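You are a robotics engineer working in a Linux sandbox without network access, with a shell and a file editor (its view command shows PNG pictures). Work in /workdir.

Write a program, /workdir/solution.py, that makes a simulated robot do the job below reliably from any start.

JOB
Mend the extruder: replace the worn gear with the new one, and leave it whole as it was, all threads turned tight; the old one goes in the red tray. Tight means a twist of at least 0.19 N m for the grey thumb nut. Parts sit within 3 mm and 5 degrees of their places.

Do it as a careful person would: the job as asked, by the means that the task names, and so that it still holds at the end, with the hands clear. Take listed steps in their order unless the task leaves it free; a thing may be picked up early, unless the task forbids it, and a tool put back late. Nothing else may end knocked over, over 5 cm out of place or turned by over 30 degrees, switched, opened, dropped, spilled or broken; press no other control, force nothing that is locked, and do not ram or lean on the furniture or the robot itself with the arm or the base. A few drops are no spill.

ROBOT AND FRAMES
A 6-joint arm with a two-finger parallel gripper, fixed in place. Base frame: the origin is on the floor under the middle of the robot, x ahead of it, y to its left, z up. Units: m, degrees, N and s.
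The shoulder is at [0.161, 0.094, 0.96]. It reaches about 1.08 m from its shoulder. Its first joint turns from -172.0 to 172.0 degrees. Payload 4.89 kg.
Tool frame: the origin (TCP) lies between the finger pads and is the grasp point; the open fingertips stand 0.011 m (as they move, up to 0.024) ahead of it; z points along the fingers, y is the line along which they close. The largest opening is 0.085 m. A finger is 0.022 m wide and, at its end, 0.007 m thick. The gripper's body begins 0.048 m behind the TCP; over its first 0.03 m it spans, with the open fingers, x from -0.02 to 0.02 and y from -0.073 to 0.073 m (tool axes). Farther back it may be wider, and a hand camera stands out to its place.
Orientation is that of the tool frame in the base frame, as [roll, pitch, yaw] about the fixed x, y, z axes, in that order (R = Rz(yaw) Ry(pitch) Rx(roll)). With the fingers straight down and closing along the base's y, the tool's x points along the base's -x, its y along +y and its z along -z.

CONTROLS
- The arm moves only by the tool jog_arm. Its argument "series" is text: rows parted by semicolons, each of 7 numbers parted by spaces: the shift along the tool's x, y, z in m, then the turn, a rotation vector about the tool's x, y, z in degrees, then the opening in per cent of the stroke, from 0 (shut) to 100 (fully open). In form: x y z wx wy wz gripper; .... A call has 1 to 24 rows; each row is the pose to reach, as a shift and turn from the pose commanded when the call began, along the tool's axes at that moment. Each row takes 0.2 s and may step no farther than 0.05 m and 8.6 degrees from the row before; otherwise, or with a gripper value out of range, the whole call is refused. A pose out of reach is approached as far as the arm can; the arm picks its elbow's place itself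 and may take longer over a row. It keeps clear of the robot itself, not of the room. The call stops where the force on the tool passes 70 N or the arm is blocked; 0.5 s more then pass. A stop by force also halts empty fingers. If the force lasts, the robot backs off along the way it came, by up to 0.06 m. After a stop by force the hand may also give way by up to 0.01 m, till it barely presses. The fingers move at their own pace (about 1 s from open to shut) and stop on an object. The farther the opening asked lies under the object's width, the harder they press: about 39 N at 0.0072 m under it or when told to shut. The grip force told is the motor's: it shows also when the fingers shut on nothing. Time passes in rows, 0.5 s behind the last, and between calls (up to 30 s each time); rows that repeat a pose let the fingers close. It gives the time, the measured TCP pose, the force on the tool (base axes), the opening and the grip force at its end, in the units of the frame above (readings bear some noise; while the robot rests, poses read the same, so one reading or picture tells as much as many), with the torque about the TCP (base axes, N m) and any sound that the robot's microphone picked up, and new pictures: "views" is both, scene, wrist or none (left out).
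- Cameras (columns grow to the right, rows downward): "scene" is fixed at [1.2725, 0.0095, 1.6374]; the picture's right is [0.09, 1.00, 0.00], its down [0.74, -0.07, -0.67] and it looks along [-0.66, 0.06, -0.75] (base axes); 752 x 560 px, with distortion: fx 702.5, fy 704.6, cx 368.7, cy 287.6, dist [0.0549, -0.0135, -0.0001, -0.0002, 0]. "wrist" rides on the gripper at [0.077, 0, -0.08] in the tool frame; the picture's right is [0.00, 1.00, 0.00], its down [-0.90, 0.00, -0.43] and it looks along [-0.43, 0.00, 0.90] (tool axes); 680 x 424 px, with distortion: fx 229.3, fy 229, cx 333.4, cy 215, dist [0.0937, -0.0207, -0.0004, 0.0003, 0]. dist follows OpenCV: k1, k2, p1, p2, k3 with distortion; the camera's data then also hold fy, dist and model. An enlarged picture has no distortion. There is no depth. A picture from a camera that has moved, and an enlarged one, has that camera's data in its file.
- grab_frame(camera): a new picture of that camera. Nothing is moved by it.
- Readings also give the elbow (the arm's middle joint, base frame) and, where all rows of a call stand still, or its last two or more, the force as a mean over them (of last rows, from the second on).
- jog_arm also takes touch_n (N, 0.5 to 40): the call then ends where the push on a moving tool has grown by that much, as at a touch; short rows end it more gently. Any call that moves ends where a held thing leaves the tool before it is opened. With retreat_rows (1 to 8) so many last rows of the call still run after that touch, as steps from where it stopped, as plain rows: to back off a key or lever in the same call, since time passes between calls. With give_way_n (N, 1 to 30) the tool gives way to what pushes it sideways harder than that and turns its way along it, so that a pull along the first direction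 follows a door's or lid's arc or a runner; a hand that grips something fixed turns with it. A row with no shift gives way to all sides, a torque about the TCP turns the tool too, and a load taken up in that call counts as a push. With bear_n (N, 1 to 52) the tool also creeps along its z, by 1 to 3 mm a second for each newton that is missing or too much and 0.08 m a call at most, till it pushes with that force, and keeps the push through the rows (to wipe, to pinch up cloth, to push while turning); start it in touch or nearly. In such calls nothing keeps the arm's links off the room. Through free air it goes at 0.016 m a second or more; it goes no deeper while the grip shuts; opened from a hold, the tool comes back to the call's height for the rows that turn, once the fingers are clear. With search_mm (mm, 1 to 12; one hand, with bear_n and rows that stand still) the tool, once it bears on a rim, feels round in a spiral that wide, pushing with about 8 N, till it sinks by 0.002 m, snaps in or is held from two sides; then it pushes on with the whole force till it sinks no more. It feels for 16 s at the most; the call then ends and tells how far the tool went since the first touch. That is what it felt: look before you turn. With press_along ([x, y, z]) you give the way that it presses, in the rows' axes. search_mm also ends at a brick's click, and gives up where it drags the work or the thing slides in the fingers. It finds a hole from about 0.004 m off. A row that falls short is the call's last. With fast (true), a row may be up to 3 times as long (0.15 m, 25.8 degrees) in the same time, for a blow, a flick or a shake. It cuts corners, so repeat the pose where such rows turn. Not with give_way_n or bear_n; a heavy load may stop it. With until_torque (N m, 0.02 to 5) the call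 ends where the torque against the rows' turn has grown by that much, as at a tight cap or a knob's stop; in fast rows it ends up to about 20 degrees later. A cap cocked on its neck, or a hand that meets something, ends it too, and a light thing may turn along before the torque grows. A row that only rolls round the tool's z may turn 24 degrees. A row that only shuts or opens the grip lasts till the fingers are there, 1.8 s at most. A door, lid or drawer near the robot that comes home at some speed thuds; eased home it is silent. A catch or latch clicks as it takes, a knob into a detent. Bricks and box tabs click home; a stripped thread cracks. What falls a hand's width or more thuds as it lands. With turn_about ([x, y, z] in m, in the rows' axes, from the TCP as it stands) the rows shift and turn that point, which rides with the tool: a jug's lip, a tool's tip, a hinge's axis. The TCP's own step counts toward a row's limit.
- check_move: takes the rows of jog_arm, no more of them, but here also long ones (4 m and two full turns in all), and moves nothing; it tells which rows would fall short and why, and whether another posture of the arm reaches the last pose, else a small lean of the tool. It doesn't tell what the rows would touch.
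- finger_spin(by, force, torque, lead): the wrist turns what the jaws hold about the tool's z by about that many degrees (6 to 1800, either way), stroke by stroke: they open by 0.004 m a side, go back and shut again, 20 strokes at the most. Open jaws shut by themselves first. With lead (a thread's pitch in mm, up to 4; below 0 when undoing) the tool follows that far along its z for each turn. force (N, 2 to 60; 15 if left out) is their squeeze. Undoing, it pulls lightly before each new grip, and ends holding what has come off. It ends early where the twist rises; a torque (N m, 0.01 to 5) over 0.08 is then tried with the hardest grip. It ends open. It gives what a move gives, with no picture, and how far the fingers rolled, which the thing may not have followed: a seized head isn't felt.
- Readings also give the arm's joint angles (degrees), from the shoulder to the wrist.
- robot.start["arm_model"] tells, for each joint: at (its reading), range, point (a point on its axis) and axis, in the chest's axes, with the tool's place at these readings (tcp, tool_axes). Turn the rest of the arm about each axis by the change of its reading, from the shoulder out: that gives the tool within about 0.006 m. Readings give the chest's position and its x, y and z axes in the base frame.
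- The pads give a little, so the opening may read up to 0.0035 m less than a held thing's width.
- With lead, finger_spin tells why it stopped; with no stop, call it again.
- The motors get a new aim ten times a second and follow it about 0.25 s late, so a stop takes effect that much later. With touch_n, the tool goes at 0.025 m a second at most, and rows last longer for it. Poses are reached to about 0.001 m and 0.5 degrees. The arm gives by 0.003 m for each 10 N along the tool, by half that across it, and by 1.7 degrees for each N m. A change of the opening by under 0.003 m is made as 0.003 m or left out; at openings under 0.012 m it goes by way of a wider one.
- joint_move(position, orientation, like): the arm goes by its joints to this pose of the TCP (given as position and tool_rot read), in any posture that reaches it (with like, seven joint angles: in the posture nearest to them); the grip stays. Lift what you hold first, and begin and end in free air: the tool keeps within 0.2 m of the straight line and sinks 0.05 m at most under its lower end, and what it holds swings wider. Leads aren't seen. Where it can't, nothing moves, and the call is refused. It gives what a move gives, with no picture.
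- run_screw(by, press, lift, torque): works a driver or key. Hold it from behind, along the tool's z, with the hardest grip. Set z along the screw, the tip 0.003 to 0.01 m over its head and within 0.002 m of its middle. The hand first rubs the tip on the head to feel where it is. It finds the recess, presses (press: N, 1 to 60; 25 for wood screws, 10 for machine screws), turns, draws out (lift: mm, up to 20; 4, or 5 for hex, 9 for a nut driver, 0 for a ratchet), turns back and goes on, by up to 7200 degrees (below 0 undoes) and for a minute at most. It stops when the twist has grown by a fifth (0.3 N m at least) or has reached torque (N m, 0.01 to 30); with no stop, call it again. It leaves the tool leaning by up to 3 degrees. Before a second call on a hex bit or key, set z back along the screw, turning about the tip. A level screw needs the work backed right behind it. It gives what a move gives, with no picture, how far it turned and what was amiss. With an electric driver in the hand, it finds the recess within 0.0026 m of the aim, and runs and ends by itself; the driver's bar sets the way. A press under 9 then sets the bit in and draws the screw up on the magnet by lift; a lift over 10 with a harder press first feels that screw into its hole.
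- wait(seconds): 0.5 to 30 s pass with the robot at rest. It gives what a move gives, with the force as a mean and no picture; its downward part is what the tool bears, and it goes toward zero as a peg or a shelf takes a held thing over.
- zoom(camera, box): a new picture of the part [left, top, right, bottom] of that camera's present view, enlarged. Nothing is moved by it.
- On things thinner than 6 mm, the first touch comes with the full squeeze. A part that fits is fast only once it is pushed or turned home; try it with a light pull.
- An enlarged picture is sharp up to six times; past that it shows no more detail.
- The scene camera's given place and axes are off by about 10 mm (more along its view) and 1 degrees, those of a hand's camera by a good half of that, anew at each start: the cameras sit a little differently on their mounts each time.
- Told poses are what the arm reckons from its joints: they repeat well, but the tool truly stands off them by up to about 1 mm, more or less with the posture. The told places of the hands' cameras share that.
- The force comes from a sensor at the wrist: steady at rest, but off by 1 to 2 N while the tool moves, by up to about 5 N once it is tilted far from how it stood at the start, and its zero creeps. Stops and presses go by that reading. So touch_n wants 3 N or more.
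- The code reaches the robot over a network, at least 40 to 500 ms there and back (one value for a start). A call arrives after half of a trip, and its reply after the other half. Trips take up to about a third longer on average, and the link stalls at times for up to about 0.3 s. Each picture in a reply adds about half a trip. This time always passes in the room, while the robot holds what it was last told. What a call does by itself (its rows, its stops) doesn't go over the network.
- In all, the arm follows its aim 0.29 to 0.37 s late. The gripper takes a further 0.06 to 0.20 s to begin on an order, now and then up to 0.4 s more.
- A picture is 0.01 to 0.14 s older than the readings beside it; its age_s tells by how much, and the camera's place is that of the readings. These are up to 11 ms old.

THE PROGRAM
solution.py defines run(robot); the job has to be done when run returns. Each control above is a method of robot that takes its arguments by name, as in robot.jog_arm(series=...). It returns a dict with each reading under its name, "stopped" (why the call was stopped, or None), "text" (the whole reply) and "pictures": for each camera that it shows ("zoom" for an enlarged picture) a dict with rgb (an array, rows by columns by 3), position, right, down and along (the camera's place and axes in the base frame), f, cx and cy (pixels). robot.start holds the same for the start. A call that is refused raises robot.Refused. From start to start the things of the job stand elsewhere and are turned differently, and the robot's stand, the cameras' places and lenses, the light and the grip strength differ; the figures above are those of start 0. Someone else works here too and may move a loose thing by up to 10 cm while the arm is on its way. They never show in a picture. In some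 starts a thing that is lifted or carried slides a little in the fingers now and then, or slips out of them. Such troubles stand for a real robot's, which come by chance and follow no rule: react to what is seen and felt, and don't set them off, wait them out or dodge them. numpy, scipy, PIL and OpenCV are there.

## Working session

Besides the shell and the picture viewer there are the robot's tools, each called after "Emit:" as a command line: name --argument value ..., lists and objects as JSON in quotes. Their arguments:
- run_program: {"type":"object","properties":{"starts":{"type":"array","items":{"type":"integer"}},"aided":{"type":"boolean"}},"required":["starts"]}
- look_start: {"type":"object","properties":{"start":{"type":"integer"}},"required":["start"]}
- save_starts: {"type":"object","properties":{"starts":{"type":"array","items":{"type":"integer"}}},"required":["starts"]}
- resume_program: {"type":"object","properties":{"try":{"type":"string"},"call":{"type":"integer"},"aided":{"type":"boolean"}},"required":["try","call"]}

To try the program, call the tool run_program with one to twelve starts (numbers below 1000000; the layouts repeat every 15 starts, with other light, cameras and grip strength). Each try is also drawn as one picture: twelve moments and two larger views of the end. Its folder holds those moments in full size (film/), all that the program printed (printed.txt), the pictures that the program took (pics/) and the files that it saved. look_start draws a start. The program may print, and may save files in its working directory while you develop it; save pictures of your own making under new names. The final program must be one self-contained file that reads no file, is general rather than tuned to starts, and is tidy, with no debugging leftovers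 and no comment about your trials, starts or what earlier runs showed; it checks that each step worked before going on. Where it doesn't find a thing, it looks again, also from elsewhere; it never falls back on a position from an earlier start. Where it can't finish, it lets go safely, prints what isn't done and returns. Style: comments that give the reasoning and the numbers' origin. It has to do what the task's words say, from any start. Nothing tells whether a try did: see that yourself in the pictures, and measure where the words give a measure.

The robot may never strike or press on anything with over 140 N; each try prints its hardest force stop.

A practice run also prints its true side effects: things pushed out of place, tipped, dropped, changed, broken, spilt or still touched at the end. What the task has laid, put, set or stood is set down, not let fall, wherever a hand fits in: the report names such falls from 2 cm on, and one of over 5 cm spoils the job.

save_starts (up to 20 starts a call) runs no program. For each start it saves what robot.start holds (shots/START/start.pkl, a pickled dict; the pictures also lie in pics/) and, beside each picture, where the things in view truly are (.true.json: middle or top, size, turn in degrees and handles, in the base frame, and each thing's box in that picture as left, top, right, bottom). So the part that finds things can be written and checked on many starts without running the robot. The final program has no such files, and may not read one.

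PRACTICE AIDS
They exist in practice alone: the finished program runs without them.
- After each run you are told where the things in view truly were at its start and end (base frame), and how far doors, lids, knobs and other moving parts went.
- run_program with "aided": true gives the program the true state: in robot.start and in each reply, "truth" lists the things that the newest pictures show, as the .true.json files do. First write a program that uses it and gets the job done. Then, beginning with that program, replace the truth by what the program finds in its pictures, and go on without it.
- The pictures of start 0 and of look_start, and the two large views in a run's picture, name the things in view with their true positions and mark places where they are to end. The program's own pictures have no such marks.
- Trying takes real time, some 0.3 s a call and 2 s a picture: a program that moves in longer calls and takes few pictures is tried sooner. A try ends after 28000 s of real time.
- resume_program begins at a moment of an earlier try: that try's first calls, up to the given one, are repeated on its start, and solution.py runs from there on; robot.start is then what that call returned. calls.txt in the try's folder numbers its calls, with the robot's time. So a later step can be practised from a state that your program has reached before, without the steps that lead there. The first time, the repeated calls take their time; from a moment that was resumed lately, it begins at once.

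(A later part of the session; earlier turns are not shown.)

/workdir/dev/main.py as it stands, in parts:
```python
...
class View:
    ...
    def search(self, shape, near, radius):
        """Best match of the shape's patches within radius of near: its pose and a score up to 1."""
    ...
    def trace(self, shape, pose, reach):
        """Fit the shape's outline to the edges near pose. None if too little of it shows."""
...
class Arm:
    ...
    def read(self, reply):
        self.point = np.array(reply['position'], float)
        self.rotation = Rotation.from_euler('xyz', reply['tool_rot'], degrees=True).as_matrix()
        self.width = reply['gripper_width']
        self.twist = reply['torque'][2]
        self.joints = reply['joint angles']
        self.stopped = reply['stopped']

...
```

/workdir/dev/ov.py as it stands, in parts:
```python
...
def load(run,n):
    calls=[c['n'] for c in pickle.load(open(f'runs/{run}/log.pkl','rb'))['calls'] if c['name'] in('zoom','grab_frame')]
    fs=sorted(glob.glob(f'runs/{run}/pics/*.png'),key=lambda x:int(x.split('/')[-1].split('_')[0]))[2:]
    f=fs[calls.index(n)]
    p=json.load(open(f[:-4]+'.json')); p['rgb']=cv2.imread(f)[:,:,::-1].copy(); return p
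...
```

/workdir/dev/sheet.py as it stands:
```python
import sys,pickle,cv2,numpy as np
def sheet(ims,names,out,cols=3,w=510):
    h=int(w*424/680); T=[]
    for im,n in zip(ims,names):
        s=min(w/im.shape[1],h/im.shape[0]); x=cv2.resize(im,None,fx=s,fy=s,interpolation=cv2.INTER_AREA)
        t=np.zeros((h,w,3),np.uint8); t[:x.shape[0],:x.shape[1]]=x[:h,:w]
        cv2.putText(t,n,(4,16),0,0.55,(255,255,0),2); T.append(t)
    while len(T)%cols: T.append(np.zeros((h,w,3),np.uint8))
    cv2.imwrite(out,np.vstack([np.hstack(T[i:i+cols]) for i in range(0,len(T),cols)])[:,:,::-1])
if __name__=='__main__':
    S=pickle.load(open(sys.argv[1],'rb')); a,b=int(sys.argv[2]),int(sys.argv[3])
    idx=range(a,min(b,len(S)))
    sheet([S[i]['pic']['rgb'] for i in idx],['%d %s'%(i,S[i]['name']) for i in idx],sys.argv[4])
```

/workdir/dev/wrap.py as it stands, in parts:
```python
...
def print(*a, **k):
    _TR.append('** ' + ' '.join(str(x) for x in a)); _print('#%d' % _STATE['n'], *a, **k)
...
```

Emit:
run_program --starts '[100,101,102,103,104,105,106,107,108,109,110,111]' --aided true

```text
start 100: the program ran to its end; ended at 677 s after 393 calls; force stops 0; side effects: none; picture: runs/013_start100/film.png
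truly, at the start (base frame, m): new gear middle [0.903, -0.194, 0.811], turned -96.0 degrees; blue bridge middle [0.82, 0.05, 0.891], turned -90.0 degrees; grey thumb nut middle [0.82, 0.104, 0.902], turned -90.0 degrees; grey thumb nut middle [0.82, -0.004, 0.902], turned -90.0 degrees; worn gear middle [0.82, 0.042, 0.869], turned -90.0 degrees; tray top [0.758, -0.119, 0.804], turned 151.0 degrees
truly, at the end (base frame, m): new gear middle [0.821, 0.041, 0.869], turned -76.0 degrees; blue bridge middle [0.821, 0.05, 0.891], turned -89.0 degrees; grey thumb nut middle [0.82, 0.103, 0.902], turned 43.0 degrees; grey thumb nut middle [0.822, -0.005, 0.902], turned 122.0 degrees; worn gear middle [0.747, -0.117, 0.815], turned -94.0 degrees; tray top [0.758, -0.119, 0.804], turned 151.0 degrees; extruder middle [0.821, 0.049, 0.851], turned -89.0 degrees; red tray middle [0.758, -0.119, 0.81], turned 151.0 degrees; grey printed cover middle [0.975, 0.11, 0.815], turned -90.0 degrees; sanding block middle [0.99, -0.05, 0.815], turned -75.0 degrees; extruder leaflet middle [0.782, 0.359, 0.8], turned -89.0 degrees; green misprint middle [1.03, 0.195, 0.817], turned -90.0 degrees
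truly, parts that move: brass insert of the orange mount slides from 0 (shut) to 10 (open) mm: 0 at the start, 0 to 0 on the way, 0 at the end; kitchen scale tare button slides from 0 (shut) to 2 (open) mm: -0 at the start, -0 to -0 on the way, -0 at the end
#86 first thumb nut: the arm stopped (stopped in row 23: the held thing left the tool; the commanded pose is now the measured one)
#393 END t=677 calls=393

start 101: the program ran to its end; ended at 648 s after 379 calls; force stops 0; side effects: none; picture: runs/013_start101/film.png
truly, at the start (base frame, m): new gear middle [0.701, -0.126, 0.811], turned 30.0 degrees; blue bridge middle [0.77, 0.05, 0.891], turned -90.0 degrees; grey thumb nut middle [0.77, 0.104, 0.902], turned -90.0 degrees; grey thumb nut middle [0.77, -0.004, 0.902], turned -90.0 degrees; worn gear middle [0.77, 0.042, 0.869], turned -90.0 degrees; tray top [0.74, -0.245, 0.804], turned -90.0 degrees
truly, at the end (base frame, m): new gear middle [0.769, 0.042, 0.869], turned 41.0 degrees; blue bridge middle [0.769, 0.05, 0.891], turned -90.0 degrees; grey thumb nut middle [0.769, 0.104, 0.902], turned 43.0 degrees; grey thumb nut middle [0.77, -0.004, 0.902], turned 43.0 degrees; worn gear middle [0.738, -0.246, 0.815], turned -110.0 degrees; tray top [0.74, -0.245, 0.804], turned -90.0 degrees; extruder middle [0.77, 0.05, 0.851], turned -90.0 degrees; grey printed cover middle [0.925, 0.11, 0.815], turned -90.0 degrees; sanding block middle [0.94, -0.05, 0.815], turned -75.0 degrees; red tray middle [0.74, -0.245, 0.81], turned -90.0 degrees; extruder leaflet middle [0.732, 0.365, 0.8], turned -90.0 degrees; green misprint middle [0.98, 0.195, 0.817], turned -90.0 degrees
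truly, parts that move: brass insert of the orange mount slides from 0 (shut) to 10 (open) mm: 0 at the start, 0 to 0 on the way, 0 at the end; brass insert of the blue mount slides from 0 (shut) to 10 (open) mm: 0 at the start, 0 to 0 on the way, 0 at the end; kitchen scale tare button slides from 0 (shut) to 2 (open) mm: -0 at the start, -0 to -0 on the way, -0 at the end
#379 END t=648 calls=379

start 102: the program ran to its end; ended at 819 s after 405 calls; force stops 0; side effects: none; picture: runs/013_start102/film.png
truly, at the start (base frame, m): new gear middle [0.85, -0.145, 0.811], turned -144.0 degrees; blue bridge middle [0.82, 0.0, 0.891], turned -90.0 degrees; grey thumb nut middle [0.82, 0.054, 0.902], turned -90.0 degrees; grey thumb nut middle [0.82, -0.054, 0.902], turned -90.0 degrees; worn gear middle [0.82, -0.008, 0.869], turned -90.0 degrees; tray top [0.79, -0.295, 0.804], turned -90.0 degrees
truly, at the end (base frame, m): new gear middle [0.821, -0.009, 0.869], turned 177.0 degrees; blue bridge middle [0.821, 0.0, 0.891], turned -90.0 degrees; grey thumb nut middle [0.82, 0.053, 0.902], turned 59.0 degrees; grey thumb nut middle [0.821, -0.055, 0.902], turned 41.0 degrees; worn gear middle [0.782, -0.288, 0.815], turned -112.0 degrees; tray top [0.79, -0.295, 0.804], turned -90.0 degrees; extruder middle [0.821, -0.001, 0.851], turned -90.0 degrees; grey printed cover middle [0.975, 0.06, 0.815], turned -90.0 degrees; sanding block middle [0.99, -0.1, 0.815], turned -75.0 degrees; red tray middle [0.79, -0.295, 0.81], turned -90.0 degrees; extruder leaflet middle [0.847, 0.311, 0.8], turned -89.0 degrees; green misprint middle [1.03, 0.145, 0.817], turned -90.0 degrees
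truly, parts that move: brass insert of the orange mount slides from 0 (shut) to 10 (open) mm: 0 at the start, 0 to 0 on the way, 0 at the end; brass insert of the blue mount slides from 0 (shut) to 10 (open) mm: 0 at the start, 0 to 0 on the way, 0 at the end; kitchen scale tare button slides from 0 (shut) to 2 (open) mm: -0 at the start, -0 to -0 on the way, -0 at the end
#405 END t=818 calls=405

start 103: the program ran to its end; ended at 760 s after 398 calls; force stops 0; side effects: none; picture: runs/013_start103/film.png
truly, at the start (base frame, m): new gear middle [0.88, -0.158, 0.811], turned -90.0 degrees; blue bridge middle [0.92, 0.0, 0.891], turned -90.0 degrees; grey thumb nut middle [0.92, 0.054, 0.902], turned -90.0 degrees; grey thumb nut middle [0.92, -0.054, 0.902], turned -90.0 degrees; worn gear middle [0.92, -0.008, 0.869], turned -90.0 degrees; tray top [0.957, -0.265, 0.804], turned -3.0 degrees
truly, at the end (base frame, m): new gear middle [0.921, -0.008, 0.869], turned -79.0 degrees; blue bridge middle [0.922, 0.0, 0.891], turned -90.0 degrees; grey thumb nut middle [0.921, 0.054, 0.902], turned 47.0 degrees; grey thumb nut middle [0.922, -0.054, 0.902], turned 47.0 degrees; worn gear middle [0.948, -0.263, 0.815], turned -100.0 degrees; tray top [0.957, -0.265, 0.804], turned -3.0 degrees; extruder middle [0.921, 0.0, 0.851], turned -90.0 degrees; grey printed cover middle [1.075, 0.06, 0.815], turned -90.0 degrees; extruder leaflet middle [0.896, 0.267, 0.8], turned -94.0 degrees; sanding block middle [1.09, -0.1, 0.815], turned -75.0 degrees; red tray middle [0.957, -0.265, 0.81], turned -3.0 degrees; green misprint middle [1.13, 0.145, 0.817], turned -90.0 degrees
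truly, parts that move: brass insert of the orange mount slides from 0 (shut) to 10 (open) mm: 0 at the start, 0 to 0 on the way, 0 at the end; kitchen scale tare button slides from 0 (shut) to 2 (open) mm: -0 at the start, -0 to -0 on the way, -0 at the end
#243 bridge: it is not where it was
#398 END t=760 calls=398

start 104: the program ran to its end; ended at 758 s after 409 calls; force stops 0; side effects: none; picture: runs/013_start104/film.png
truly, at the start (base frame, m): new gear middle [0.866, -0.075, 0.811], turned 104.0 degrees; blue bridge middle [0.82, 0.1, 0.891], turned -90.0 degrees; grey thumb nut middle [0.82, 0.154, 0.902], turned -90.0 degrees; grey thumb nut middle [0.82, 0.046, 0.902], turned -90.0 degrees; worn gear middle [0.82, 0.092, 0.869], turned -90.0 degrees; tray top [0.79, -0.195, 0.804], turned -90.0 degrees; extruder middle [0.82, 0.1, 0.851], turned -90.0 degrees
truly, at the end (base frame, m): new gear middle [0.82, 0.093, 0.869], turned 122.0 degrees; blue bridge middle [0.82, 0.101, 0.891], turned -90.0 degrees; grey thumb nut middle [0.82, 0.155, 0.902], turned 45.0 degrees; grey thumb nut middle [0.82, 0.047, 0.902], turned 46.0 degrees; worn gear middle [0.791, -0.182, 0.815], turned -104.0 degrees; tray top [0.79, -0.195, 0.804], turned -90.0 degrees; extruder middle [0.82, 0.101, 0.851], turned -90.0 degrees; grey printed cover middle [0.975, 0.16, 0.815], turned -90.0 degrees; sanding block middle [0.99, 0.0, 0.815], turned -75.0 degrees; red tray middle [0.79, -0.195, 0.81], turned -90.0 degrees; extruder leaflet middle [0.797, 0.406, 0.8], turned -93.0 degrees; green misprint middle [1.03, 0.245, 0.817], turned -90.0 degrees
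truly, parts that move: brass insert of the orange mount slides from 0 (shut) to 10 (open) mm: 0 at the start, 0 to 0 on the way, 0 at the end; brass insert of the blue mount slides from 0 (shut) to 10 (open) mm: 0 at the start, 0 to 0 on the way, 0 at the end; kitchen scale tare button slides from 0 (shut) to 2 (open) mm: -0 at the start, -0 to -0 on the way, -0 at the end
#409 END t=758 calls=409

start 105: the program ran to its end; ended at 714 s after 389 calls; force stops 0; side effects: none; picture: runs/013_start105/film.png
truly, at the start (base frame, m): new gear middle [0.785, -0.1, 0.811], turned -34.0 degrees; blue bridge middle [0.82, 0.05, 0.891], turned -90.0 degrees; grey thumb nut middle [0.82, 0.104, 0.902], turned -90.0 degrees; grey thumb nut middle [0.82, -0.004, 0.902], turned -90.0 degrees; worn gear middle [0.82, 0.042, 0.869], turned -90.0 degrees; tray top [0.79, -0.245, 0.804], turned -90.0 degrees
truly, at the end (base frame, m): new gear middle [0.821, 0.041, 0.869], turned 5.0 degrees; blue bridge middle [0.82, 0.049, 0.891], turned -90.0 degrees; grey thumb nut middle [0.82, 0.104, 0.902], turned 50.0 degrees; grey thumb nut middle [0.821, -0.004, 0.902], turned 51.0 degrees; worn gear middle [0.786, -0.24, 0.815], turned -109.0 degrees; tray top [0.79, -0.245, 0.804], turned -90.0 degrees; extruder middle [0.82, 0.05, 0.851], turned -90.0 degrees; grey printed cover middle [0.975, 0.11, 0.815], turned -90.0 degrees; sanding block middle [0.99, -0.05, 0.815], turned -75.0 degrees; red tray middle [0.79, -0.245, 0.81], turned -90.0 degrees; extruder leaflet middle [0.781, 0.343, 0.8], turned -91.0 degrees; green misprint middle [1.03, 0.195, 0.817], turned -90.0 degrees
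truly, parts that move: brass insert of the orange mount slides from 0 (shut) to 10 (open) mm: 0 at the start, 0 to 0 on the way, 0 at the end; brass insert of the blue mount slides from 0 (shut) to 10 (open) mm: 0 at the start, 0 to 0 on the way, 0 at the end; kitchen scale tare button slides from 0 (shut) to 2 (open) mm: -0 at the start, -0 to -0 on the way, -0 at the end
#389 END t=714 calls=389

start 106: the program ran to its end; ended at 704 s after 392 calls; force stops 0; side effects: none; picture: runs/013_start106/film.png
truly, at the start (base frame, m): new gear middle [0.994, -0.259, 0.811], turned 173.0 degrees; blue bridge middle [0.92, -0.05, 0.891], turned -90.0 degrees; grey thumb nut middle [0.92, 0.004, 0.902], turned -90.0 degrees; grey thumb nut middle [0.92, -0.104, 0.902], turned -90.0 degrees; worn gear middle [0.92, -0.058, 0.869], turned -90.0 degrees; tray top [0.89, -0.345, 0.804], turned -90.0 degrees
truly, at the end (base frame, m): new gear middle [0.918, -0.058, 0.869], turned -172.0 degrees; blue bridge middle [0.919, -0.05, 0.891], turned -91.0 degrees; grey thumb nut middle [0.919, 0.004, 0.902], turned 40.0 degrees; grey thumb nut middle [0.918, -0.104, 0.902], turned 59.0 degrees; worn gear middle [0.882, -0.341, 0.815], turned -113.0 degrees; tray top [0.89, -0.345, 0.804], turned -90.0 degrees; extruder middle [0.919, -0.05, 0.851], turned -91.0 degrees; grey printed cover middle [1.075, 0.01, 0.815], turned -90.0 degrees; sanding block middle [1.09, -0.15, 0.815], turned -75.0 degrees; red tray middle [0.89, -0.345, 0.81], turned -90.0 degrees; green misprint middle [1.13, 0.095, 0.817], turned -90.0 degrees
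truly, parts that move: brass insert of the orange mount slides from 0 (shut) to 10 (open) mm: 0 at the start, 0 to 0 on the way, 0 at the end; brass insert of the blue mount slides from 0 (shut) to 10 (open) mm: 0 at the start, 0 to 0 on the way, 0 at the end; kitchen scale tare button slides from 0 (shut) to 2 (open) mm: -0 at the start, -0 to -0 on the way, -0 at the end
#239 bridge: the fingers met something
#392 END t=704 calls=392

start 107: the program ran to its end; ended at 727 s after 385 calls; force stops 0; side effects: none; picture: runs/013_start107/film.png
truly, at the start (base frame, m): new gear middle [0.766, -0.126, 0.811], turned -56.0 degrees; ball bearing middle [0.77, 0.042, 0.884], turned -90.0 degrees; blue bridge middle [0.77, 0.05, 0.891], turned -90.0 degrees; grey thumb nut middle [0.77, 0.104, 0.902], turned -90.0 degrees; grey thumb nut middle [0.77, -0.004, 0.902], turned -90.0 degrees; worn gear middle [0.77, 0.042, 0.869], turned -90.0 degrees; tray top [0.74, -0.245, 0.804], turned -90.0 degrees; red tray middle [0.74, -0.245, 0.81], turned -90.0 degrees; extruder middle [0.77, 0.05, 0.851], turned -90.0 degrees
truly, at the end (base frame, m): new gear middle [0.77, 0.042, 0.869], turned -37.0 degrees; blue bridge middle [0.77, 0.05, 0.891], turned -90.0 degrees; grey thumb nut middle [0.77, 0.104, 0.902], turned 47.0 degrees; grey thumb nut middle [0.77, -0.004, 0.902], turned 42.0 degrees; worn gear middle [0.736, -0.238, 0.815], turned -109.0 degrees; tray top [0.74, -0.245, 0.804], turned -90.0 degrees; extruder middle [0.77, 0.05, 0.851], turned -90.0 degrees; grey printed cover middle [0.925, 0.11, 0.815], turned -90.0 degrees; extruder leaflet middle [0.742, 0.31, 0.8], turned -93.0 degrees; sanding block middle [0.94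, -0.05, 0.815], turned -75.0 degrees; red tray middle [0.74, -0.245, 0.81], turned -90.0 degrees; green misprint middle [0.98, 0.195, 0.817], turned -90.0 degrees
truly, parts that move: brass insert of the orange mount slides from 0 (shut) to 10 (open) mm: 0 at the start, 0 to 0 on the way, 0 at the end; kitchen scale tare button slides from 0 (shut) to 2 (open) mm: -0 at the start, -0 to -0 on the way, -0 at the end; brass insert of the blue mount slides from 0 (shut) to 10 (open) mm: 0 at the start, 0 to 0 on the way, 0 at the end
#245 bridge: the fingers met something
#385 END t=727 calls=385

start 108: the program ran to its end; ended at 669 s after 365 calls; force stops 0; side effects: none; picture: runs/013_start108/film.png
truly, at the start (base frame, m): new gear middle [0.78, -0.29, 0.811], turned 104.0 degrees; blue bridge middle [0.82, -0.1, 0.891], turned -90.0 degrees; grey thumb nut middle [0.82, -0.046, 0.902], turned -90.0 degrees; grey thumb nut middle [0.82, -0.154, 0.902], turned -90.0 degrees; worn gear middle [0.82, -0.108, 0.869], turned -90.0 degrees; tray top [0.79, -0.395, 0.804], turned -90.0 degrees
truly, at the end (base frame, m): new gear middle [0.821, -0.109, 0.869], turned 125.0 degrees; blue bridge middle [0.821, -0.1, 0.891], turned -90.0 degrees; grey thumb nut middle [0.82, -0.047, 0.902], turned 60.0 degrees; grey thumb nut middle [0.821, -0.155, 0.902], turned 58.0 degrees; worn gear middle [0.789, -0.391, 0.815], turned -118.0 degrees; tray top [0.79, -0.395, 0.804], turned -90.0 degrees; extruder middle [0.821, -0.101, 0.851], turned -89.0 degrees; grey printed cover middle [0.975, -0.04, 0.815], turned -90.0 degrees; sanding block middle [0.99, -0.2, 0.815], turned -75.0 degrees; extruder leaflet middle [0.797, 0.18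, 0.8], turned -92.0 degrees; red tray middle [0.79, -0.395, 0.81], turned -90.0 degrees; green misprint middle [1.03, 0.045, 0.817], turned -90.0 degrees
truly, parts that move: brass insert of the orange mount slides from 0 (shut) to 10 (open) mm: 0 at the start, 0 to 0 on the way, 0 at the end; brass insert of the blue mount slides from 0 (shut) to 10 (open) mm: 0 at the start, 0 to 0 on the way, 0 at the end; kitchen scale tare button slides from 0 (shut) to 2 (open) mm: -0 at the start, -0 to -0 on the way, -0 at the end
#365 END t=669 calls=365

start 109: the program ran to its end; ended at 725 s after 403 calls; force stops 0; side effects: none; picture: runs/013_start109/film.png
truly, at the start (base frame, m): new gear middle [0.904, 0.149, 0.811], turned 43.0 degrees; blue bridge middle [0.87, 0.0, 0.891], turned -90.0 degrees; grey thumb nut middle [0.87, 0.054, 0.902], turned -90.0 degrees; grey thumb nut middle [0.87, -0.054, 0.902], turned -90.0 degrees; worn gear middle [0.87, -0.008, 0.869], turned -90.0 degrees; tray top [0.803, -0.161, 0.804], turned -85.0 degrees; extruder middle [0.87, 0.0, 0.851], turned -90.0 degrees; red tray middle [0.803, -0.161, 0.81], turned -85.0 degrees
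truly, at the end (base frame, m): new gear middle [0.87, -0.009, 0.869], turned 28.0 degrees; blue bridge middle [0.869, 0.0, 0.891], turned -90.0 degrees; grey thumb nut middle [0.87, 0.054, 0.902], turned 15.0 degrees; grey thumb nut middle [0.87, -0.054, 0.902], turned 42.0 degrees; worn gear middle [0.799, -0.156, 0.815], turned -102.0 degrees; tray top [0.803, -0.161, 0.804], turned -85.0 degrees; extruder middle [0.87, 0.0, 0.851], turned -90.0 degrees; red tray middle [0.803, -0.161, 0.81], turned -85.0 degrees; grey printed cover middle [1.025, 0.06, 0.815], turned -90.0 degrees; sanding block middle [1.04, -0.1, 0.815], turned -75.0 degrees; extruder leaflet middle [0.871, 0.308, 0.8], turned -93.0 degrees; green misprint middle [1.08, 0.145, 0.817], turned -90.0 degrees
truly, parts that move: brass insert of the orange mount slides from 0 (shut) to 10 (open) mm: 0 at the start, 0 to 0 on the way, 0 at the end; kitchen scale tare button slides from 0 (shut) to 2 (open) mm: -0 at the start, -0 to -0 on the way, -0 at the end
#403 END t=725 calls=403

start 110: the program ran to its end; ended at 785 s after 403 calls; force stops 0; side effects: none; picture: runs/013_start110/film.png
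truly, at the start (base frame, m): new gear middle [0.841, -0.196, 0.811], turned -35.0 degrees; blue bridge middle [0.82, -0.05, 0.891], turned -90.0 degrees; grey thumb nut middle [0.82, 0.004, 0.902], turned -90.0 degrees; grey thumb nut middle [0.82, -0.104, 0.902], turned -90.0 degrees; worn gear middle [0.82, -0.058, 0.869], turned -90.0 degrees; tray top [0.79, -0.345, 0.804], turned -90.0 degrees
truly, at the end (base frame, m): new gear middle [0.821, -0.057, 0.869], turned -77.0 degrees; blue bridge middle [0.821, -0.049, 0.891], turned -90.0 degrees; grey thumb nut middle [0.821, 0.005, 0.902], turned 59.0 degrees; grey thumb nut middle [0.821, -0.103, 0.902], turned 60.0 degrees; worn gear middle [0.783, -0.337, 0.815], turned -115.0 degrees; tray top [0.79, -0.345, 0.804], turned -90.0 degrees; extruder middle [0.821, -0.049, 0.851], turned -90.0 degrees; grey printed cover middle [0.975, 0.01, 0.815], turned -90.0 degrees; sanding block middle [0.99, -0.15, 0.815], turned -75.0 degrees; red tray middle [0.79, -0.345, 0.81], turned -90.0 degrees; extruder leaflet middle [0.804, 0.26, 0.8], turned -96.0 degrees; green misprint middle [1.03, 0.095, 0.817], turned -90.0 degrees
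truly, parts that move: brass insert of the orange mount slides from 0 (shut) to 10 (open) mm: 0 at the start, 0 to 0 on the way, 0 at the end; brass insert of the blue mount slides from 0 (shut) to 10 (open) mm: 0 at the start, 0 to 0 on the way, 0 at the end; kitchen scale tare button slides from 0 (shut) to 2 (open) mm: -0 at the start, -0 to -0 on the way, -0 at the end
#403 END t=785 calls=403

start 111: the program ran to its end; ended at 731 s after 384 calls; force stops 0; side effects: none; picture: runs/013_start111/film.png
truly, at the start (base frame, m): new gear middle [0.764, -0.165, 0.811], turned -117.0 degrees; ball bearing middle [0.82, -0.008, 0.884], turned -90.0 degrees; blue bridge middle [0.82, 0.0, 0.891], turned -90.0 degrees; grey thumb nut middle [0.82, 0.054, 0.902], turned -90.0 degrees; grey thumb nut middle [0.82, -0.054, 0.902], turned -90.0 degrees; worn gear middle [0.82, -0.008, 0.869], turned -90.0 degrees; tray top [0.79, -0.295, 0.804], turned -90.0 degrees; extruder middle [0.82, 0.0, 0.851], turned -90.0 degrees; red tray middle [0.79, -0.295, 0.81], turned -90.0 degrees; grey printed cover middle [0.975, 0.06, 0.815], turned -90.0 degrees; sanding block middle [0.99, -0.1, 0.815], turned -75.0 degrees; extruder leaflet middle [0.78, 0.279, 0.8], turned -94.0 degrees
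truly, at the end (base frame, m): new gear middle [0.821, -0.008, 0.869], turned -104.0 degrees; blue bridge middle [0.821, 0.0, 0.891], turned -90.0 degrees; grey thumb nut middle [0.821, 0.054, 0.902], turned 43.0 degrees; grey thumb nut middle [0.82, -0.054, 0.902], turned 40.0 degrees; worn gear middle [0.786, -0.29, 0.815], turned -112.0 degrees; tray top [0.79, -0.295, 0.804], turned -90.0 degrees; extruder middle [0.82, 0.0, 0.851], turned -90.0 degrees; grey printed cover middle [0.975, 0.06, 0.815], turned -90.0 degrees; extruder leaflet middle [0.78, 0.279, 0.8], turned -94.0 degrees; sanding block middle [0.99, -0.1, 0.815], turned -75.0 degrees; red tray middle [0.79, -0.295, 0.81], turned -90.0 degrees; green misprint middle [1.03, 0.145, 0.817], turned -90.0 degrees
truly, parts that move: brass insert of the orange mount slides from 0 (shut) to 10 (open) mm: 0 at the start, 0 to 0 on the way, 0 at the end; kitchen scale tare button slides from 0 (shut) to 2 (open) mm: -0 at the start, -0 to -0 on the way, -0 at the end; brass insert of the blue mount slides from 0 (shut) to 10 (open) mm: 0 at the start, 0 to 0 on the way, 0 at the end
#384 END t=731 calls=384
```

```bash
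cd /workdir && cat > dev/summ.py <<'E'
import sys,re,glob,pickle
import numpy as np
for d in sorted(glob.glob('runs/%s_*'%sys.argv[1]),key=lambda x:int(x.split('start')[-1])):
    T=open(d+'/trace.txt').read().split('\n')
    tw=[];last=None;fits=[];sc=[];cur=None;n=0;intight=False
    for l in T:
        if '> tighten' in l: intight=True; seq=[]
        elif intight and '> let_go' in l: intight=False; tw.append('%s(%d)'%(' '.join(seq[-3:]),len(seq)))
        if intight and '< roll' in l and re.search(r'roll -\d\.',l): seq.append(re.search(r'tw=(\S+)',l).group(1))
        if '> fit ' in l: cur=l.split('> fit ')[1].split('  ')[0]; fits.append([cur.replace('thumb ','').replace('ball ','')[:8],0,0])
        if '> transfer' in l: cur=None
        if cur and '< settle' in l: fits[-1][1]+=1
        if cur and '< feel' in l: fits[-1][2]+=1
        m=re.search(r'< search (\w+) .* (0.0080|0.0300) -> .*,([\d.]+)\)',l)
        if m and last and '> let_go' in last: sc.append(m.group(1)[:4]+' '+m.group(3)[:4])
        last=l
    print(d[5:],'tw',tw,'| fits',' '.join('%s:%d/%d'%tuple(f) for f in fits),'|',' '.join(sc))
    for l in T:
        if l.startswith('**') and 'END' not in l: print('     ',l[:150])
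E
python3 dev/summ.py 013; grep -n -B12 -A40 "held thing left" runs/013_start100/trace.txt | cut -c1-190 | head -90
```

```text
013_start100 tw ['0.17 0.19 0.42(3)', '0.09 0.25 0.38(3)'] | fits new gear:1/3 bearing:1/1 bridge:1/1 second n:1/1 first nu:1/1 | WORN 1.00 NEW_ 0.95 BEAR 0.98 BRID 1.00 NUT 1.00 NUT 1.00
      ** first thumb nut: the arm stopped (stopped in row 23: the held thing left the tool; the commanded pose is now the measured one)
013_start101 tw ['0.14 0.21 0.30(3)', '0.24 0.13 0.35(5)'] | fits new gear:1/1 bearing:1/1 bridge:1/1 second n:1/1 first nu:1/1 | WORN 1.00 NEW_ 0.95 BEAR 1.00 BRID 1.00 NUT 1.00 NUT 1.00
013_start102 tw ['0.15 0.27 0.36(3)', '0.21 0.31 0.38(3)'] | fits new gear:2/6 bearing:1/1 bridge:1/1 second n:1/1 first nu:1/1 | WORN 1.00 NEW_ 0.95 BEAR 1.00 BRID 1.00 NUT 1.00 NUT 1.00
013_start103 tw ['0.24 0.20 0.31(4)', '0.27 0.15 0.33(4)'] | fits new gear:1/1 bearing:2/2 bridge:1/1 second n:1/1 first nu:1/1 | WORN 1.00 NEW_ 0.95 BEAR 1.00 BRID 0.92 NUT 1.00 NUT 1.00
      ** bridge: it is not where it was
013_start104 tw ['0.23 0.29 0.37(6)', '0.23 0.17 0.34(4)'] | fits new gear:1/4 bearing:1/1 bridge:1/1 second n:1/1 first nu:1/1 | WORN 0.99 NEW_ 0.94 BEAR 0.98 BRID 0.96 NUT 1.00 NUT 1.00
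013_start105 tw ['0.17 0.26 0.30(4)', '0.16 0.28(2)'] | fits new gear:1/1 bearing:1/1 bridge:1/1 second n:1/1 first nu:1/1 | WORN 1.00 NEW_ 0.94 BEAR 1.00 BRID 0.93 NUT 1.00 NUT 1.00
013_start106 tw ['0.26 0.19 0.39(6)', '0.15 0.29 0.34(3)'] | fits new gear:1/1 bearing:1/1 bridge:1/1 second n:1/1 first nu:1/1 | WORN 0.99 NEW_ 0.95 BEAR 0.99 BRID 1.00 NUT 0.99 NUT 1.00
      ** bridge: the fingers met something
013_start107 tw ['0.13 0.24 0.36(4)', '0.27 0.19 0.39(5)'] | fits new gear:1/4 bearing:1/1 bridge:1/1 second n:1/1 first nu:1/1 | WORN 1.00 NEW_ 0.94 BEAR 1.00 BRID 1.00 NUT 1.00 NUT 1.00
      ** bridge: the fingers met something
013_start108 tw ['0.15 0.27 0.32(3)', '0.15 0.21 0.36(3)'] | fits new gear:1/1 bearing:1/1 bridge:1/1 second n:1/1 first nu:1/1 | WORN 1.00 NEW_ 0.94 BEAR 1.00 BRID 1.00 NUT 1.00 NUT 1.00
013_start109 tw ['0.11 0.29 0.31(3)', '0.17 0.29 0.38(5)'] | fits new gear:1/3 bearing:1/1 bridge:1/1 second n:1/1 first nu:1/1 | WORN 1.00 NEW_ 0.95 BEAR 0.98 BRID 1.00 NUT 1.00 NUT 1.00
013_start110 tw ['0.16 0.16 0.36(3)', '0.14 0.30 0.35(3)'] | fits new gear:1/2 bearing:1/1 bridge:1/1 second n:1/1 first nu:1/1 | WORN 1.00 NEW_ 0.95 BEAR 0.99 BRID 0.98 NUT 1.00 NUT 1.00
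013_start111 tw ['0.27 0.14 0.40(5)', '0.10 0.28 0.46(5)'] | fits new gear:1/1 bearing:2/2 bridge:1/1 second n:1/1 first nu:1/1 | WORN 1.00 NEW_ 0.94 BEAR 1.00 BRID 0.93 NUT 1.00 NUT 1.00
87-    < on_thread  -> True
88-    < roll -329.9000 -> -329.9000 p=[0.8216 -0.0036 0.9266] tw=0.01 w=0.0376 j6=165 
89-    < roll 330.0000 0.0010 -> 330.0000 p=[0.8215 -0.0050 0.9278] tw=-0.02 w=0.0260 j6=-165 
90-    > on_thread   [#77 t=135]
91-    < on_thread  -> True
92-    < roll -330.1000 -> -330.1000 p=[0.8212 -0.0041 0.9279] tw=0.02 w=0.0376 j6=165 
93-    < roll 330.2000 0.0010 -> 330.2000 p=[0.8212 -0.0044 0.9282] tw=0.01 w=0.0260 j6=-165 
94-    > on_thread   [#82 t=147]
95-    < on_thread  -> False
96-   < feel 0.9344 8 -> False p=[0.8209 -0.0041 0.9345] tw=0.01 w=0.0260 j6=-165 
97-  > park first thumb nut  [#85 t=151]
98-   > set_down [0.7201 -0.0084 0.8003 -0.7330]  [#85 t=151]
99:   !! #86 heard: thud | stopped in row 23: the held thing left the tool; the commanded pose is now the measured one
100:** first thumb nut: the arm stopped (stopped in row 23: the held thing left the tool; the commanded pose is now the measured one)
101-  > recover first thumb nut  [#86 t=156]
102-  > free_spot first thumb nut  [#88 t=159]
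103-   < best_grip first thumb nut [0.6722 -0.0205 0.8003 -90.0413] <<run_path>.Clutter object at 0x7fd8ec3c7390> -> (-1.9135,0)
104-  < free_spot  -> [0.6722 -0.0205 0.8003 -1.9135]
105-  > pick_from_bench first thumb nut  [#90 t=160]
106-   > locate first thumb nut NUT [0.7215 -0.0080 0.8003 0.3411]  [#90 t=160]
107-    < search NUT [0.7215 -0.0080 0.8003 0.3411] 0.0350 -> ([0.7283 -0.0012 0.8003 0.0000],0.9826) pic#92
108-    < trace NUT [0.7283 -0.0012 0.8003 0.0000] 0.0023 -> [0.7282 -0.0012 0.8003 0.0000] q=(48, 24.0, -0.07) pic#92
109-   < locate  -> ([0.7282 -0.0012 0.8003 0.0000],view)
110-   < best_grip first thumb nut [0.7282 -0.0012 0.8003 0.0000] <<run_path>.Clutter object at 0x7fd8ec3c7390> -> (-0.0999,0)
111-   > close_look first thumb nut [0.7282 -0.0012 0.8003 0.0000] 0.0080  [#94 t=164]
112-    < search NUT [0.7282 -0.0012 0.8003 0.0000] 0.0080 -> ([0.7283 -0.0010 0.8003 0.0000],1.0000) pic#95
113-    < trace NUT [0.7283 -0.0010 0.8003 0.0000] 0.0023 -> [0.7284 -0.0012 0.8003 0.0000] q=(48, 24.0, -0.0) pic#95
114-   < close_look  -> [0.7284 -0.0012 0.8003 0.0000]
115-   > close_on first thumb nut [0.7284 -0.0012 0.8003 0.0000] -0.0999 0.0000 0  [#95 t=164]
116-    < settle [0.7284 -0.0012 0.8423] -0.0999 0.0000 -> None miss=[-0.5164 -0.0013 -0.0039]
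117-    < feel 0.8263 4 -> False p=[0.7286 -0.0010 0.8264] tw=0.01 w=0.0380 j6=-12 
118-  > park first thumb nut  [#99 t=169]
119-   > set_down [0.6722 -0.0205 0.8003 -1.9135]  [#99 t=169]
120-    < feel 0.8346 3 -> False p=[0.6728 -0.0202 0.8347] tw=0.01 w=0.0256 j6=-13 
121-    < feel 0.8186 3 -> True p=[0.6727 -0.0204 0.8265] tw=0.00 w=0.0256 j6=-13 stopped in row 7: the force on the tool changed by
122-    > let_go   [#103 t=176]
123- > transfer second thumb nut park  [#105 t=178]
124-  > free_spot second thumb nut  [#105 t=178]
125-   < best_grip second thumb nut [0.7262 0.0035 0.8003 -90.0413] <<run_path>.Clutter object at 0x7fd8ebe242b0> -> (0.3053,0)
126-  < free_spot  -> [0.7262 0.0035 0.8003 0.3053]
127-  > pick_from_seat second thumb nut  [#107 t=180]
128-   > sight_extruder   [#107 t=180]
129-    < trace DECK [0.8202 0.0495 0.8003 -90.0413] 0.0040 -> [0.8210 0.0494 0.8003 -89.4985] q=(45, 11.4, 0.09) pic#109
130-   < sight_extruder  -> view
131-   > close_look second thumb nut [0.8205 0.1034 0.8953 -89.4985] 0.0060  [#111 t=183]
132-    < search NUT [0.8205 0.1034 0.8953 -89.4985] 0.0060 -> ([0.8206 0.1035 0.8953 0.0000],1.0000) pic#112
133-    < trace NUT [0.8206 0.1035 0.8953 0.0000] 0.0023 -> [0.8205 0.1033 0.8953 0.0000] q=(48, 24.0, 0.0) pic#112
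134-   < close_look  -> [0.8205 0.1033 0.8953 0.0000]
135-   > close_on second thumb nut [0.8205 0.1033 0.8953 0.0000] 0.5015  [#112 t=183]
136-    < settle [0.8205 0.1033 0.9373] 0.5015 0.0000 -> None miss=[0.1322 -0.0479 -0.1039]
137-    < feel 0.9213 4 -> False p=[0.8205 0.1031 0.9210] tw=0.01 w=0.0372 j6=-3 
138-   > unscrew second thumb nut  [#115 t=188]
139-    < roll 162.0000 0.0010 -> 162.0000 p=[0.8205 0.1033 0.9216] tw=-0.02 w=0.0260 j6=-165 
140-    < roll -329.7000 -> -329.7000 p=[0.8205 0.1032 0.9216] tw=0.01 w=0.0376 j6=165 
```

```bash
cd /workdir && for s in 106 107; do grep -B12 -A14 "fingers met" runs/013_start$s/trace.txt | cut -c1-170; echo; done; for s in 103 111; do grep -A14 "> fit ball" runs/013_start$s/trace.txt | cut -c1-170; done; grep -A18 "> fit new" runs/013_start102/trace.txt | cut -c1-170
```

```text
  > pick_from_bench bridge  [#232 t=395]
   > locate bridge BRIDGE [0.8017 0.0598 0.8004 -89.9000]  [#232 t=395]
    < search BRIDGE [0.8017 0.0598 0.8004 -89.9000] 0.0350 -> ([0.8012 0.0593 0.8004 -90.0000],1.0000) pic#234
    < trace BRIDGE [0.8012 0.0593 0.8004 -90.0000] 0.0095 -> [0.8010 0.0597 0.8004 -89.9100] q=(72, 12.0, -0.06) pic#234
   < locate  -> ([0.8010 0.0597 0.8004 -89.9100],view)
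   < best_grip bridge [0.8010 0.0597 0.8004 -89.9100] <<run_path>.Clutter object at 0x7f7768743ac0> -> (90.0900,0)
   > close_look bridge [0.8010 0.0597 0.8004 -89.9100] 0.0080  [#236 t=402]
    < trace BRIDGE [0.8010 0.0597 0.8004 -89.9100] 0.0080 -> [0.8015 0.0600 0.8004 -89.9698] q=(72, 12.0, -0.04) pic#237
   < close_look  -> [0.8015 0.0600 0.8004 -89.9698]
   > close_on bridge [0.8015 0.0600 0.8004 -89.9698] 90.0302 0.0000 0  [#237 t=402]
    < settle [0.8015 0.0600 0.8362] 90.0302 0.0000 -> None miss=[-0.3986 0.1461 -0.0314]
    < feel 0.8252 4 -> True p=[0.8011 0.0600 0.8305] tw=0.00 w=0.0405 j6=-96 stopped in row 3: the force on the tool changed by
** bridge: the fingers met something
  > recover bridge  [#239 t=405]
  > pick_from_bench bridge  [#242 t=409]
   > locate bridge BRIDGE [0.8015 0.0600 0.8004 -89.9698]  [#242 t=409]
    < search BRIDGE [0.8015 0.0600 0.8004 -89.9698] 0.0350 -> ([0.8090 0.0860 0.8004 85.0000],0.2165) pic#244
    < search BRIDGE [0.8015 0.0600 0.8004 -89.9698] 0.5000 -> ([0.8115 0.1310 0.8004 -90.0000],1.0000) pic#246
    < search BRIDGE [0.8115 0.1310 0.8004 -90.0000] 0.0350 -> ([0.8110 0.1306 0.8004 -90.0000],1.0000) pic#248
    < trace BRIDGE [0.8110 0.1306 0.8004 -90.0000] 0.0095 -> [0.8124 0.1317 0.8004 -89.4254] q=(72, 12.0, -0.04) pic#248
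   < locate  -> ([0.8124 0.1317 0.8004 -89.4254],view)
   < best_grip bridge [0.8124 0.1317 0.8004 -89.4254] <<run_path>.Clutter object at 0x7f7768743ac0> -> (90.5746,0.0240)
   > close_look bridge [0.8124 0.1317 0.8004 -89.4254] 0.0080  [#250 t=421]
    < trace BRIDGE [0.8124 0.1317 0.8004 -89.4254] 0.0080 -> [0.8127 0.1319 0.8004 -89.4856] q=(72, 12.0, -0.09) pic#251
   < close_look  -> [0.8127 0.1319 0.8004 -89.4856]
   > close_on bridge [0.8127 0.1319 0.8004 -89.4856] 90.5144 0.0000 0.0240  [#251 t=421]
    < settle [0.8129 0.1079 0.8362] 90.5144 0.0000 -> None miss=[-0.2674 0.1740 -0.0314]

  > pick_from_bench bridge  [#236 t=419]
   > locate bridge BRIDGE [0.6277 -0.1102 0.8003 -89.9000]  [#236 t=419]
    < search BRIDGE [0.6277 -0.1102 0.8003 -89.9000] 0.0350 -> ([0.6272 -0.1107 0.8003 -90.0000],1.0000) pic#238
    < trace BRIDGE [0.6272 -0.1107 0.8003 -90.0000] 0.0095 -> [0.6272 -0.1102 0.8003 -90.1059] q=(72, 12.0, 0.08) pic#238
   < locate  -> ([0.6272 -0.1102 0.8003 -90.1059],view)
   < best_grip bridge [0.6272 -0.1102 0.8003 -90.1059] <<run_path>.Clutter object at 0x7fb207aefac0> -> (-90.1059,0)
   > close_look bridge [0.6272 -0.1102 0.8003 -90.1059] 0.0080  [#240 t=426]
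    < trace BRIDGE [0.6272 -0.1102 0.8003 -90.1059] 0.0080 -> [0.6282 -0.1103 0.8003 -90.0681] q=(72, 12.0, -0.0) pic#241
   < close_look  -> [0.6282 -0.1103 0.8003 -90.0681]
   > close_on bridge [0.6282 -0.1103 0.8003 -90.0681] -90.0681 0.0000 0  [#241 t=426]
    < settle [0.6282 -0.1103 0.8361] -90.0681 0.0000 -> None miss=[-0.3847 0.2125 -0.0303]
    < feel 0.8251 4 -> True p=[0.6279 -0.1104 0.8302] tw=0.03 w=0.0407 j6=66 stopped in row 3: the force on the tool changed by
** bridge: the fingers met something
  > recover bridge  [#245 t=431]
  > pick_from_bench bridge  [#248 t=436]
   > locate bridge BRIDGE [0.6282 -0.1103 0.8003 -90.0681]  [#248 t=436]
    < search BRIDGE [0.6282 -0.1103 0.8003 -90.0681] 0.0350 -> ([0.6490 -0.1294 0.8003 -85.0000],0.2726) pic#250
    < search BRIDGE [0.6282 -0.1103 0.8003 -90.0681] 0.5000 -> ([0.6515 -0.1614 0.8003 -90.0000],1.0000) pic#252
    < search BRIDGE [0.6515 -0.1614 0.8003 -90.0000] 0.0350 -> ([0.6510 -0.1619 0.8003 -90.0000],1.0000) pic#254
    < trace BRIDGE [0.6510 -0.1619 0.8003 -90.0000] 0.0095 -> [0.6516 -0.1632 0.8003 -91.8765] q=(72, 12.0, 0.07) pic#254
   < locate  -> ([0.6516 -0.1632 0.8003 -91.8765],view)
   < best_grip bridge [0.6516 -0.1632 0.8003 -91.8765] <<run_path>.Clutter object at 0x7fb207aefac0> -> (-91.8765,0.0240)
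   > close_look bridge [0.6516 -0.1632 0.8003 -91.8765] 0.0080  [#256 t=448]
    < trace BRIDGE [0.6516 -0.1632 0.8003 -91.8765] 0.0080 -> [0.6520 -0.1623 0.8003 -91.9050] q=(72, 12.0, -0.03) pic#257
   < close_look  -> [0.6520 -0.1623 0.8003 -91.9050]
   > close_on bridge [0.6520 -0.1623 0.8003 -91.9050] -91.9050 0.0000 0.0240  [#257 t=448]
    < settle [0.6512 -0.1863 0.8361] -91.9050 0.0000 -> None miss=[-0.4331 -0.1327 -0.1303]

  > fit ball bearing  [#220 t=409]
   > sight_extruder 0.1038 0.0000  [#220 t=409]
    < trace DECK [0.9203 0.0001 0.8004 -89.8962] 0.0040 -> [0.9201 -0.0000 0.8004 -89.9056] q=(78, 28.5, 0.04) pic#222
   < sight_extruder  -> view
   > close_look ball bearing [0.9303 0.0004 0.9351 11.6945] 0.0040  [#222 t=411]
    < search BEARING [0.9303 0.0004 0.9351 11.6945] 0.0040 -> ([0.9300 0.0005 0.9351 0.0000],1.0000) pic#223
    < trace BEARING [0.9300 0.0005 0.9351 0.0000] 0.0022 -> [0.9301 0.0005 0.9351 0.0000] q=(48, 24.0, 0.03) pic#223
   < close_look  -> [0.9301 0.0005 0.9351 0.0000]
   < settle [0.9204 -0.0081 0.9227] 0.1038 0.0000 -> None miss=[0.7481 0.1402 -0.1000]
   < feel 0.9017 5 -> True p=[0.9207 -0.0083 0.9182] tw=0.00 w=0.0212 j6=-10 stopped in row 6: the force on the tool changed by
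   < settle [0.9204 -0.0081 0.9227] 0.1038 0.0000 -> None miss=[0.5481 0.0402 -0.1000]
   < feel 0.9017 5 -> True p=[0.9205 -0.0084 0.9058] tw=0.01 w=0.0212 j6=-10 stopped in row 11: the force on the tool changed b
   > let_go   [#235 t=428]
   < search BEARING [0.9201 -0.0080 0.8804 -89.9056] 0.0080 -> ([0.9203 -0.0082 0.8804 0.0000],1.0000) pic#238
 > transfer bridge fit  [#238 t=431]
  > fit ball bearing  [#218 t=402]
   > sight_extruder 0.0237 0.0000  [#218 t=402]
    < trace DECK [0.8200 -0.0004 0.8009 -89.9763] 0.0040 -> [0.8207 -0.0004 0.8009 -89.9860] q=(76, 27.6, 0.12) pic#220
   < sight_extruder  -> view
   > close_look ball bearing [0.8301 -0.0005 0.9356 0.4028] 0.0040  [#220 t=404]
    < search BEARING [0.8301 -0.0005 0.9356 0.4028] 0.0040 -> ([0.8295 -0.0004 0.9356 0.0000],1.0000) pic#221
    < trace BEARING [0.8295 -0.0004 0.9356 0.0000] 0.0022 -> [0.8296 -0.0005 0.9356 0.0000] q=(48, 24.0, 0.02) pic#221
   < close_look  -> [0.8296 -0.0005 0.9356 0.0000]
   < settle [0.8214 -0.0084 0.9231] 0.0237 0.0000 -> None miss=[0.0881 -0.3877 0.2000]
   < feel 0.9021 5 -> True p=[0.8208 -0.0089 0.9190] tw=0.00 w=0.0220 j6=-11 stopped in row 5: the force on the tool changed by
   < settle [0.8214 -0.0084 0.9231] 0.0237 0.0000 -> None miss=[-0.4119 -0.4877 -0.4000]
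   < feel 0.9021 5 -> True p=[0.8206 -0.0086 0.9063] tw=0.02 w=0.0220 j6=-11 stopped in row 11: the force on the tool changed b
   > let_go   [#239 t=427]
   < search BEARING [0.8207 -0.0084 0.8809 -89.9860] 0.0080 -> ([0.8206 -0.0085 0.8809 0.0000],1.0000) pic#242
 > transfer bridge fit  [#242 t=430]
  > fit new gear  [#215 t=426]
   > sight_extruder 0.1988 0.0000  [#215 t=426]
    < trace DECK [0.8199 0.0002 0.8004 -89.8012] 0.0040 -> [0.8200 0.0003 0.8004 -89.7754] q=(65, 27.5, -0.07) pic#217
   < sight_extruder  -> view
   > close_look new gear [0.8304 0.0002 0.9224 -49.4198] 0.0040  [#217 t=429]
    < trace NEW_GEAR [0.8304 0.0002 0.9224 -49.4198] 0.0040 -> [0.8301 0.0005 0.9224 -49.4198] q=(48, 24.0, 0.1) pic#218
   < close_look  -> [0.8301 0.0005 0.9224 -49.4198]
   < settle [0.8199 -0.0081 0.9348] 0.1988 0.0000 -> None miss=[0.4623 -0.2460 -0.2000]
   < feel 0.8918 5 -> True p=[0.8200 -0.0080 0.9300] tw=0.03 w=0.0213 j6=-11 stopped in row 6: the force on the tool changed by
   > mesh 0.8958  [#227 t=442]
   < settle [0.8199 -0.0081 0.9348] 0.1988 0.0000 -> None miss=[0.0623 0.0540 -0.0000]
   < feel 0.8918 5 -> True p=[0.8202 -0.0080 0.9038] tw=0.00 w=0.0213 j6=-11 stopped in row 19: the force on the tool changed b
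   > mesh 0.8958  [#230 t=448]
    < feel 0.8918 5 -> True p=[0.8204 -0.0078 0.9056] tw=0.05 w=0.0213 j6=-14 stopped in row 5: the force on the tool changed by
    < feel 0.8918 5 -> True p=[0.8204 -0.0079 0.9065] tw=0.01 w=0.0213 j6=-17 stopped in row 4: the force on the tool changed by
    < feel 0.8918 5 -> True p=[0.8199 -0.0083 0.9047] tw=0.08 w=0.0213 j6=-20 stopped in row 5: the force on the tool changed by
    < feel 0.8918 5 -> True p=[0.8200 -0.0084 0.8959] tw=0.03 w=0.0213 j6=-23 stopped in row 9: the force on the tool changed by
   > let_go   [#238 t=462]
   < search NEW_GEAR [0.8200 -0.0077 0.8584 -89.7754] 0.0080 -> ([0.8183 -0.0082 0.8584 0.0000],0.9552) pic#241
```

```bash
cd /workdir && for s in 100 102 103 104; do grep "search TRAY" runs/013_start$s/trace.txt | cut -c1-150; done; a=""; for s in 100 102 103 104 106 107; do n=$(grep "search TRAY" runs/013_start$s/trace.txt | tail -1 | sed 's/.*pic#//'); a="$a 013_start$s $n"; done; python3 dev/ov.py $a; python3 - <<'E'
import pickle
L=pickle.load(open('/workdir/runs/013_start100/log.pkl','rb'))['calls']
c=[c for c in L if c['name']=='zoom'][-3]
print(c['reply'].keys()); print(str(c['reply'].get('truth'))[:1500])
c=L[200]; print(c['name'],str(c['reply'].get('truth'))[:300])
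E
```

```text
  < search TRAY [0.8201 0.0496 0.8003 0.0000] 0.5000 -> ([0.7491 -0.1149 0.8003 0.0000],1.0000) pic#0
  < search TRAY [0.8201 0.0496 0.8003 0.0000] 0.5000 -> ([0.7574 -0.1204 0.8003 0.0000],1.0000) pic#37
    < search TRAY [0.7491 -0.1149 0.8003 0.0000] 0.0350 -> ([0.7471 -0.1169 0.8003 0.0000],0.8801) pic#200
  < search TRAY [0.8201 0.0003 0.8004 0.0000] 0.5000 -> ([0.7931 -0.2934 0.8004 0.0000],1.0000) pic#0
  < search TRAY [0.8201 0.0003 0.8004 0.0000] 0.5000 -> ([0.7931 -0.2742 0.8004 0.0000],0.6584) pic#37
    < search TRAY [0.7931 -0.2934 0.8004 0.0000] 0.0350 -> ([0.7829 -0.2872 0.8004 0.0000],0.9109) pic#193
  < search TRAY [0.9201 0.0000 0.8004 0.0000] 0.5000 -> ([0.9563 -0.2800 0.8004 0.0000],1.0000) pic#0
  < search TRAY [0.9201 0.0000 0.8004 0.0000] 0.5000 -> ([0.9563 -0.2607 0.8004 0.0000],0.9975) pic#37
    < search TRAY [0.9563 -0.2800 0.8004 0.0000] 0.0350 -> ([0.9461 -0.2627 0.8004 0.0000],0.7157) pic#186
  < search TRAY [0.8203 0.1003 0.8000 0.0000] 0.5000 -> ([0.8016 -0.1549 0.8000 0.0000],1.0000) pic#0
  < search TRAY [0.8203 0.1003 0.8000 0.0000] 0.5000 -> ([0.7933 -0.1714 0.8000 0.0000],0.6089) pic#37
    < search TRAY [0.8016 -0.1549 0.8000 0.0000] 0.0350 -> ([0.7913 -0.1817 0.8000 0.0000],0.9058) pic#201
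dict_keys(['stopped', 'text', '3.39 times; it has an f, cx and cy of its own', 'truth'])
[{'name': 'new gear', 'centre': [0.82, 0.041, 0.869], 'size': [0.057, 0.057, 0.022], 'yaw': -76.0, 'tilt': 0, 'foot_top_z': [0.858, 0.88]}, {'name': 'ball bearing', 'centre': [0.821, 0.042, 0.884], 'size': [0.022, 0.022, 0.007], 'yaw': -29.0, 'tilt': 0, 'foot_top_z': [0.88, 0.887]}, {'name': 'blue bridge', 'centre': [0.82, 0.05, 0.891], 'size': [0.136, 0.028, 0.008], 'yaw': -89.0, 'tilt': 0, 'foot_top_z': [0.887, 0.895]}, {'name': 'grey thumb nut', 'centre': [0.82, 0.104, 0.902], 'size': [0.026, 0.026, 0.014], 'yaw': 43.0, 'tilt': 0, 'foot_top_z': [0.895, 0.909]}, {'name': 'grey thumb nut', 'centre': [0.83, 0.05, 0.941], 'size': [0.026, 0.026, 0.014], 'yaw': 140.0, 'tilt': 0, 'foot_top_z': [0.934, 0.948]}, {'name': 'worn gear', 'centre': [0.747, -0.117, 0.815], 'size': [0.057, 0.057, 0.022], 'yaw': -94.0, 'tilt': 0, 'foot_top_z': [0.804, 0.826]}, {'name': 'tray', 'top': [0.758, -0.119, 0.804], 'size': [0.104, 0.094], 'yaw': 151.0}, {'name': 'extruder', 'centre': [0.821, 0.05, 0.851], 'size': [0.17, 0.096, 0.103], 'yaw': -89.0, 'tilt': 0, 'foot_top_z': [0.8, 0.903]}, {'name': 'grey printed cover', 'centre': [0.975, 0.11, 0.815], 'size': [0.15, 0.08, 0.03], 'yaw': -90.0, 'tilt': 0, 'foot_top_z': [0.8, 0.83]}, {'name': 'sanding block', 'centre': [0.99, -0.05, 0.815], 'size': [0.11, 0.062, 0.03], 'yaw': -75.0, 'tilt': 0, 'foot_top_z': [0.8, 0.83]}, {'name': 'red tray', 'centre': [0.758, -0.119, 0.81], 'size': [0.11, 0.1, 0.02], 'yaw': 151.0, 'tilt': 0, 'foot_top_z': [0.8, 0.82]},
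jog_arm [{'name': 'new gear', 'centre': [0.903, -0.194, 0.811], 'size': [0.057, 0.057, 0.022], 'yaw': -96.0, 'tilt': 0, 'foot_top_z': [0.8, 0.822]}, {'name': 'ball bearing', 'centre': [0.667, -0.081, 0.803], 'size': [0.022, 0.022, 0.007], 'yaw': -82.0, 'tilt': 0, 'foot_top_z': [0.8, 0.807]}, {'name': 'blue 
```

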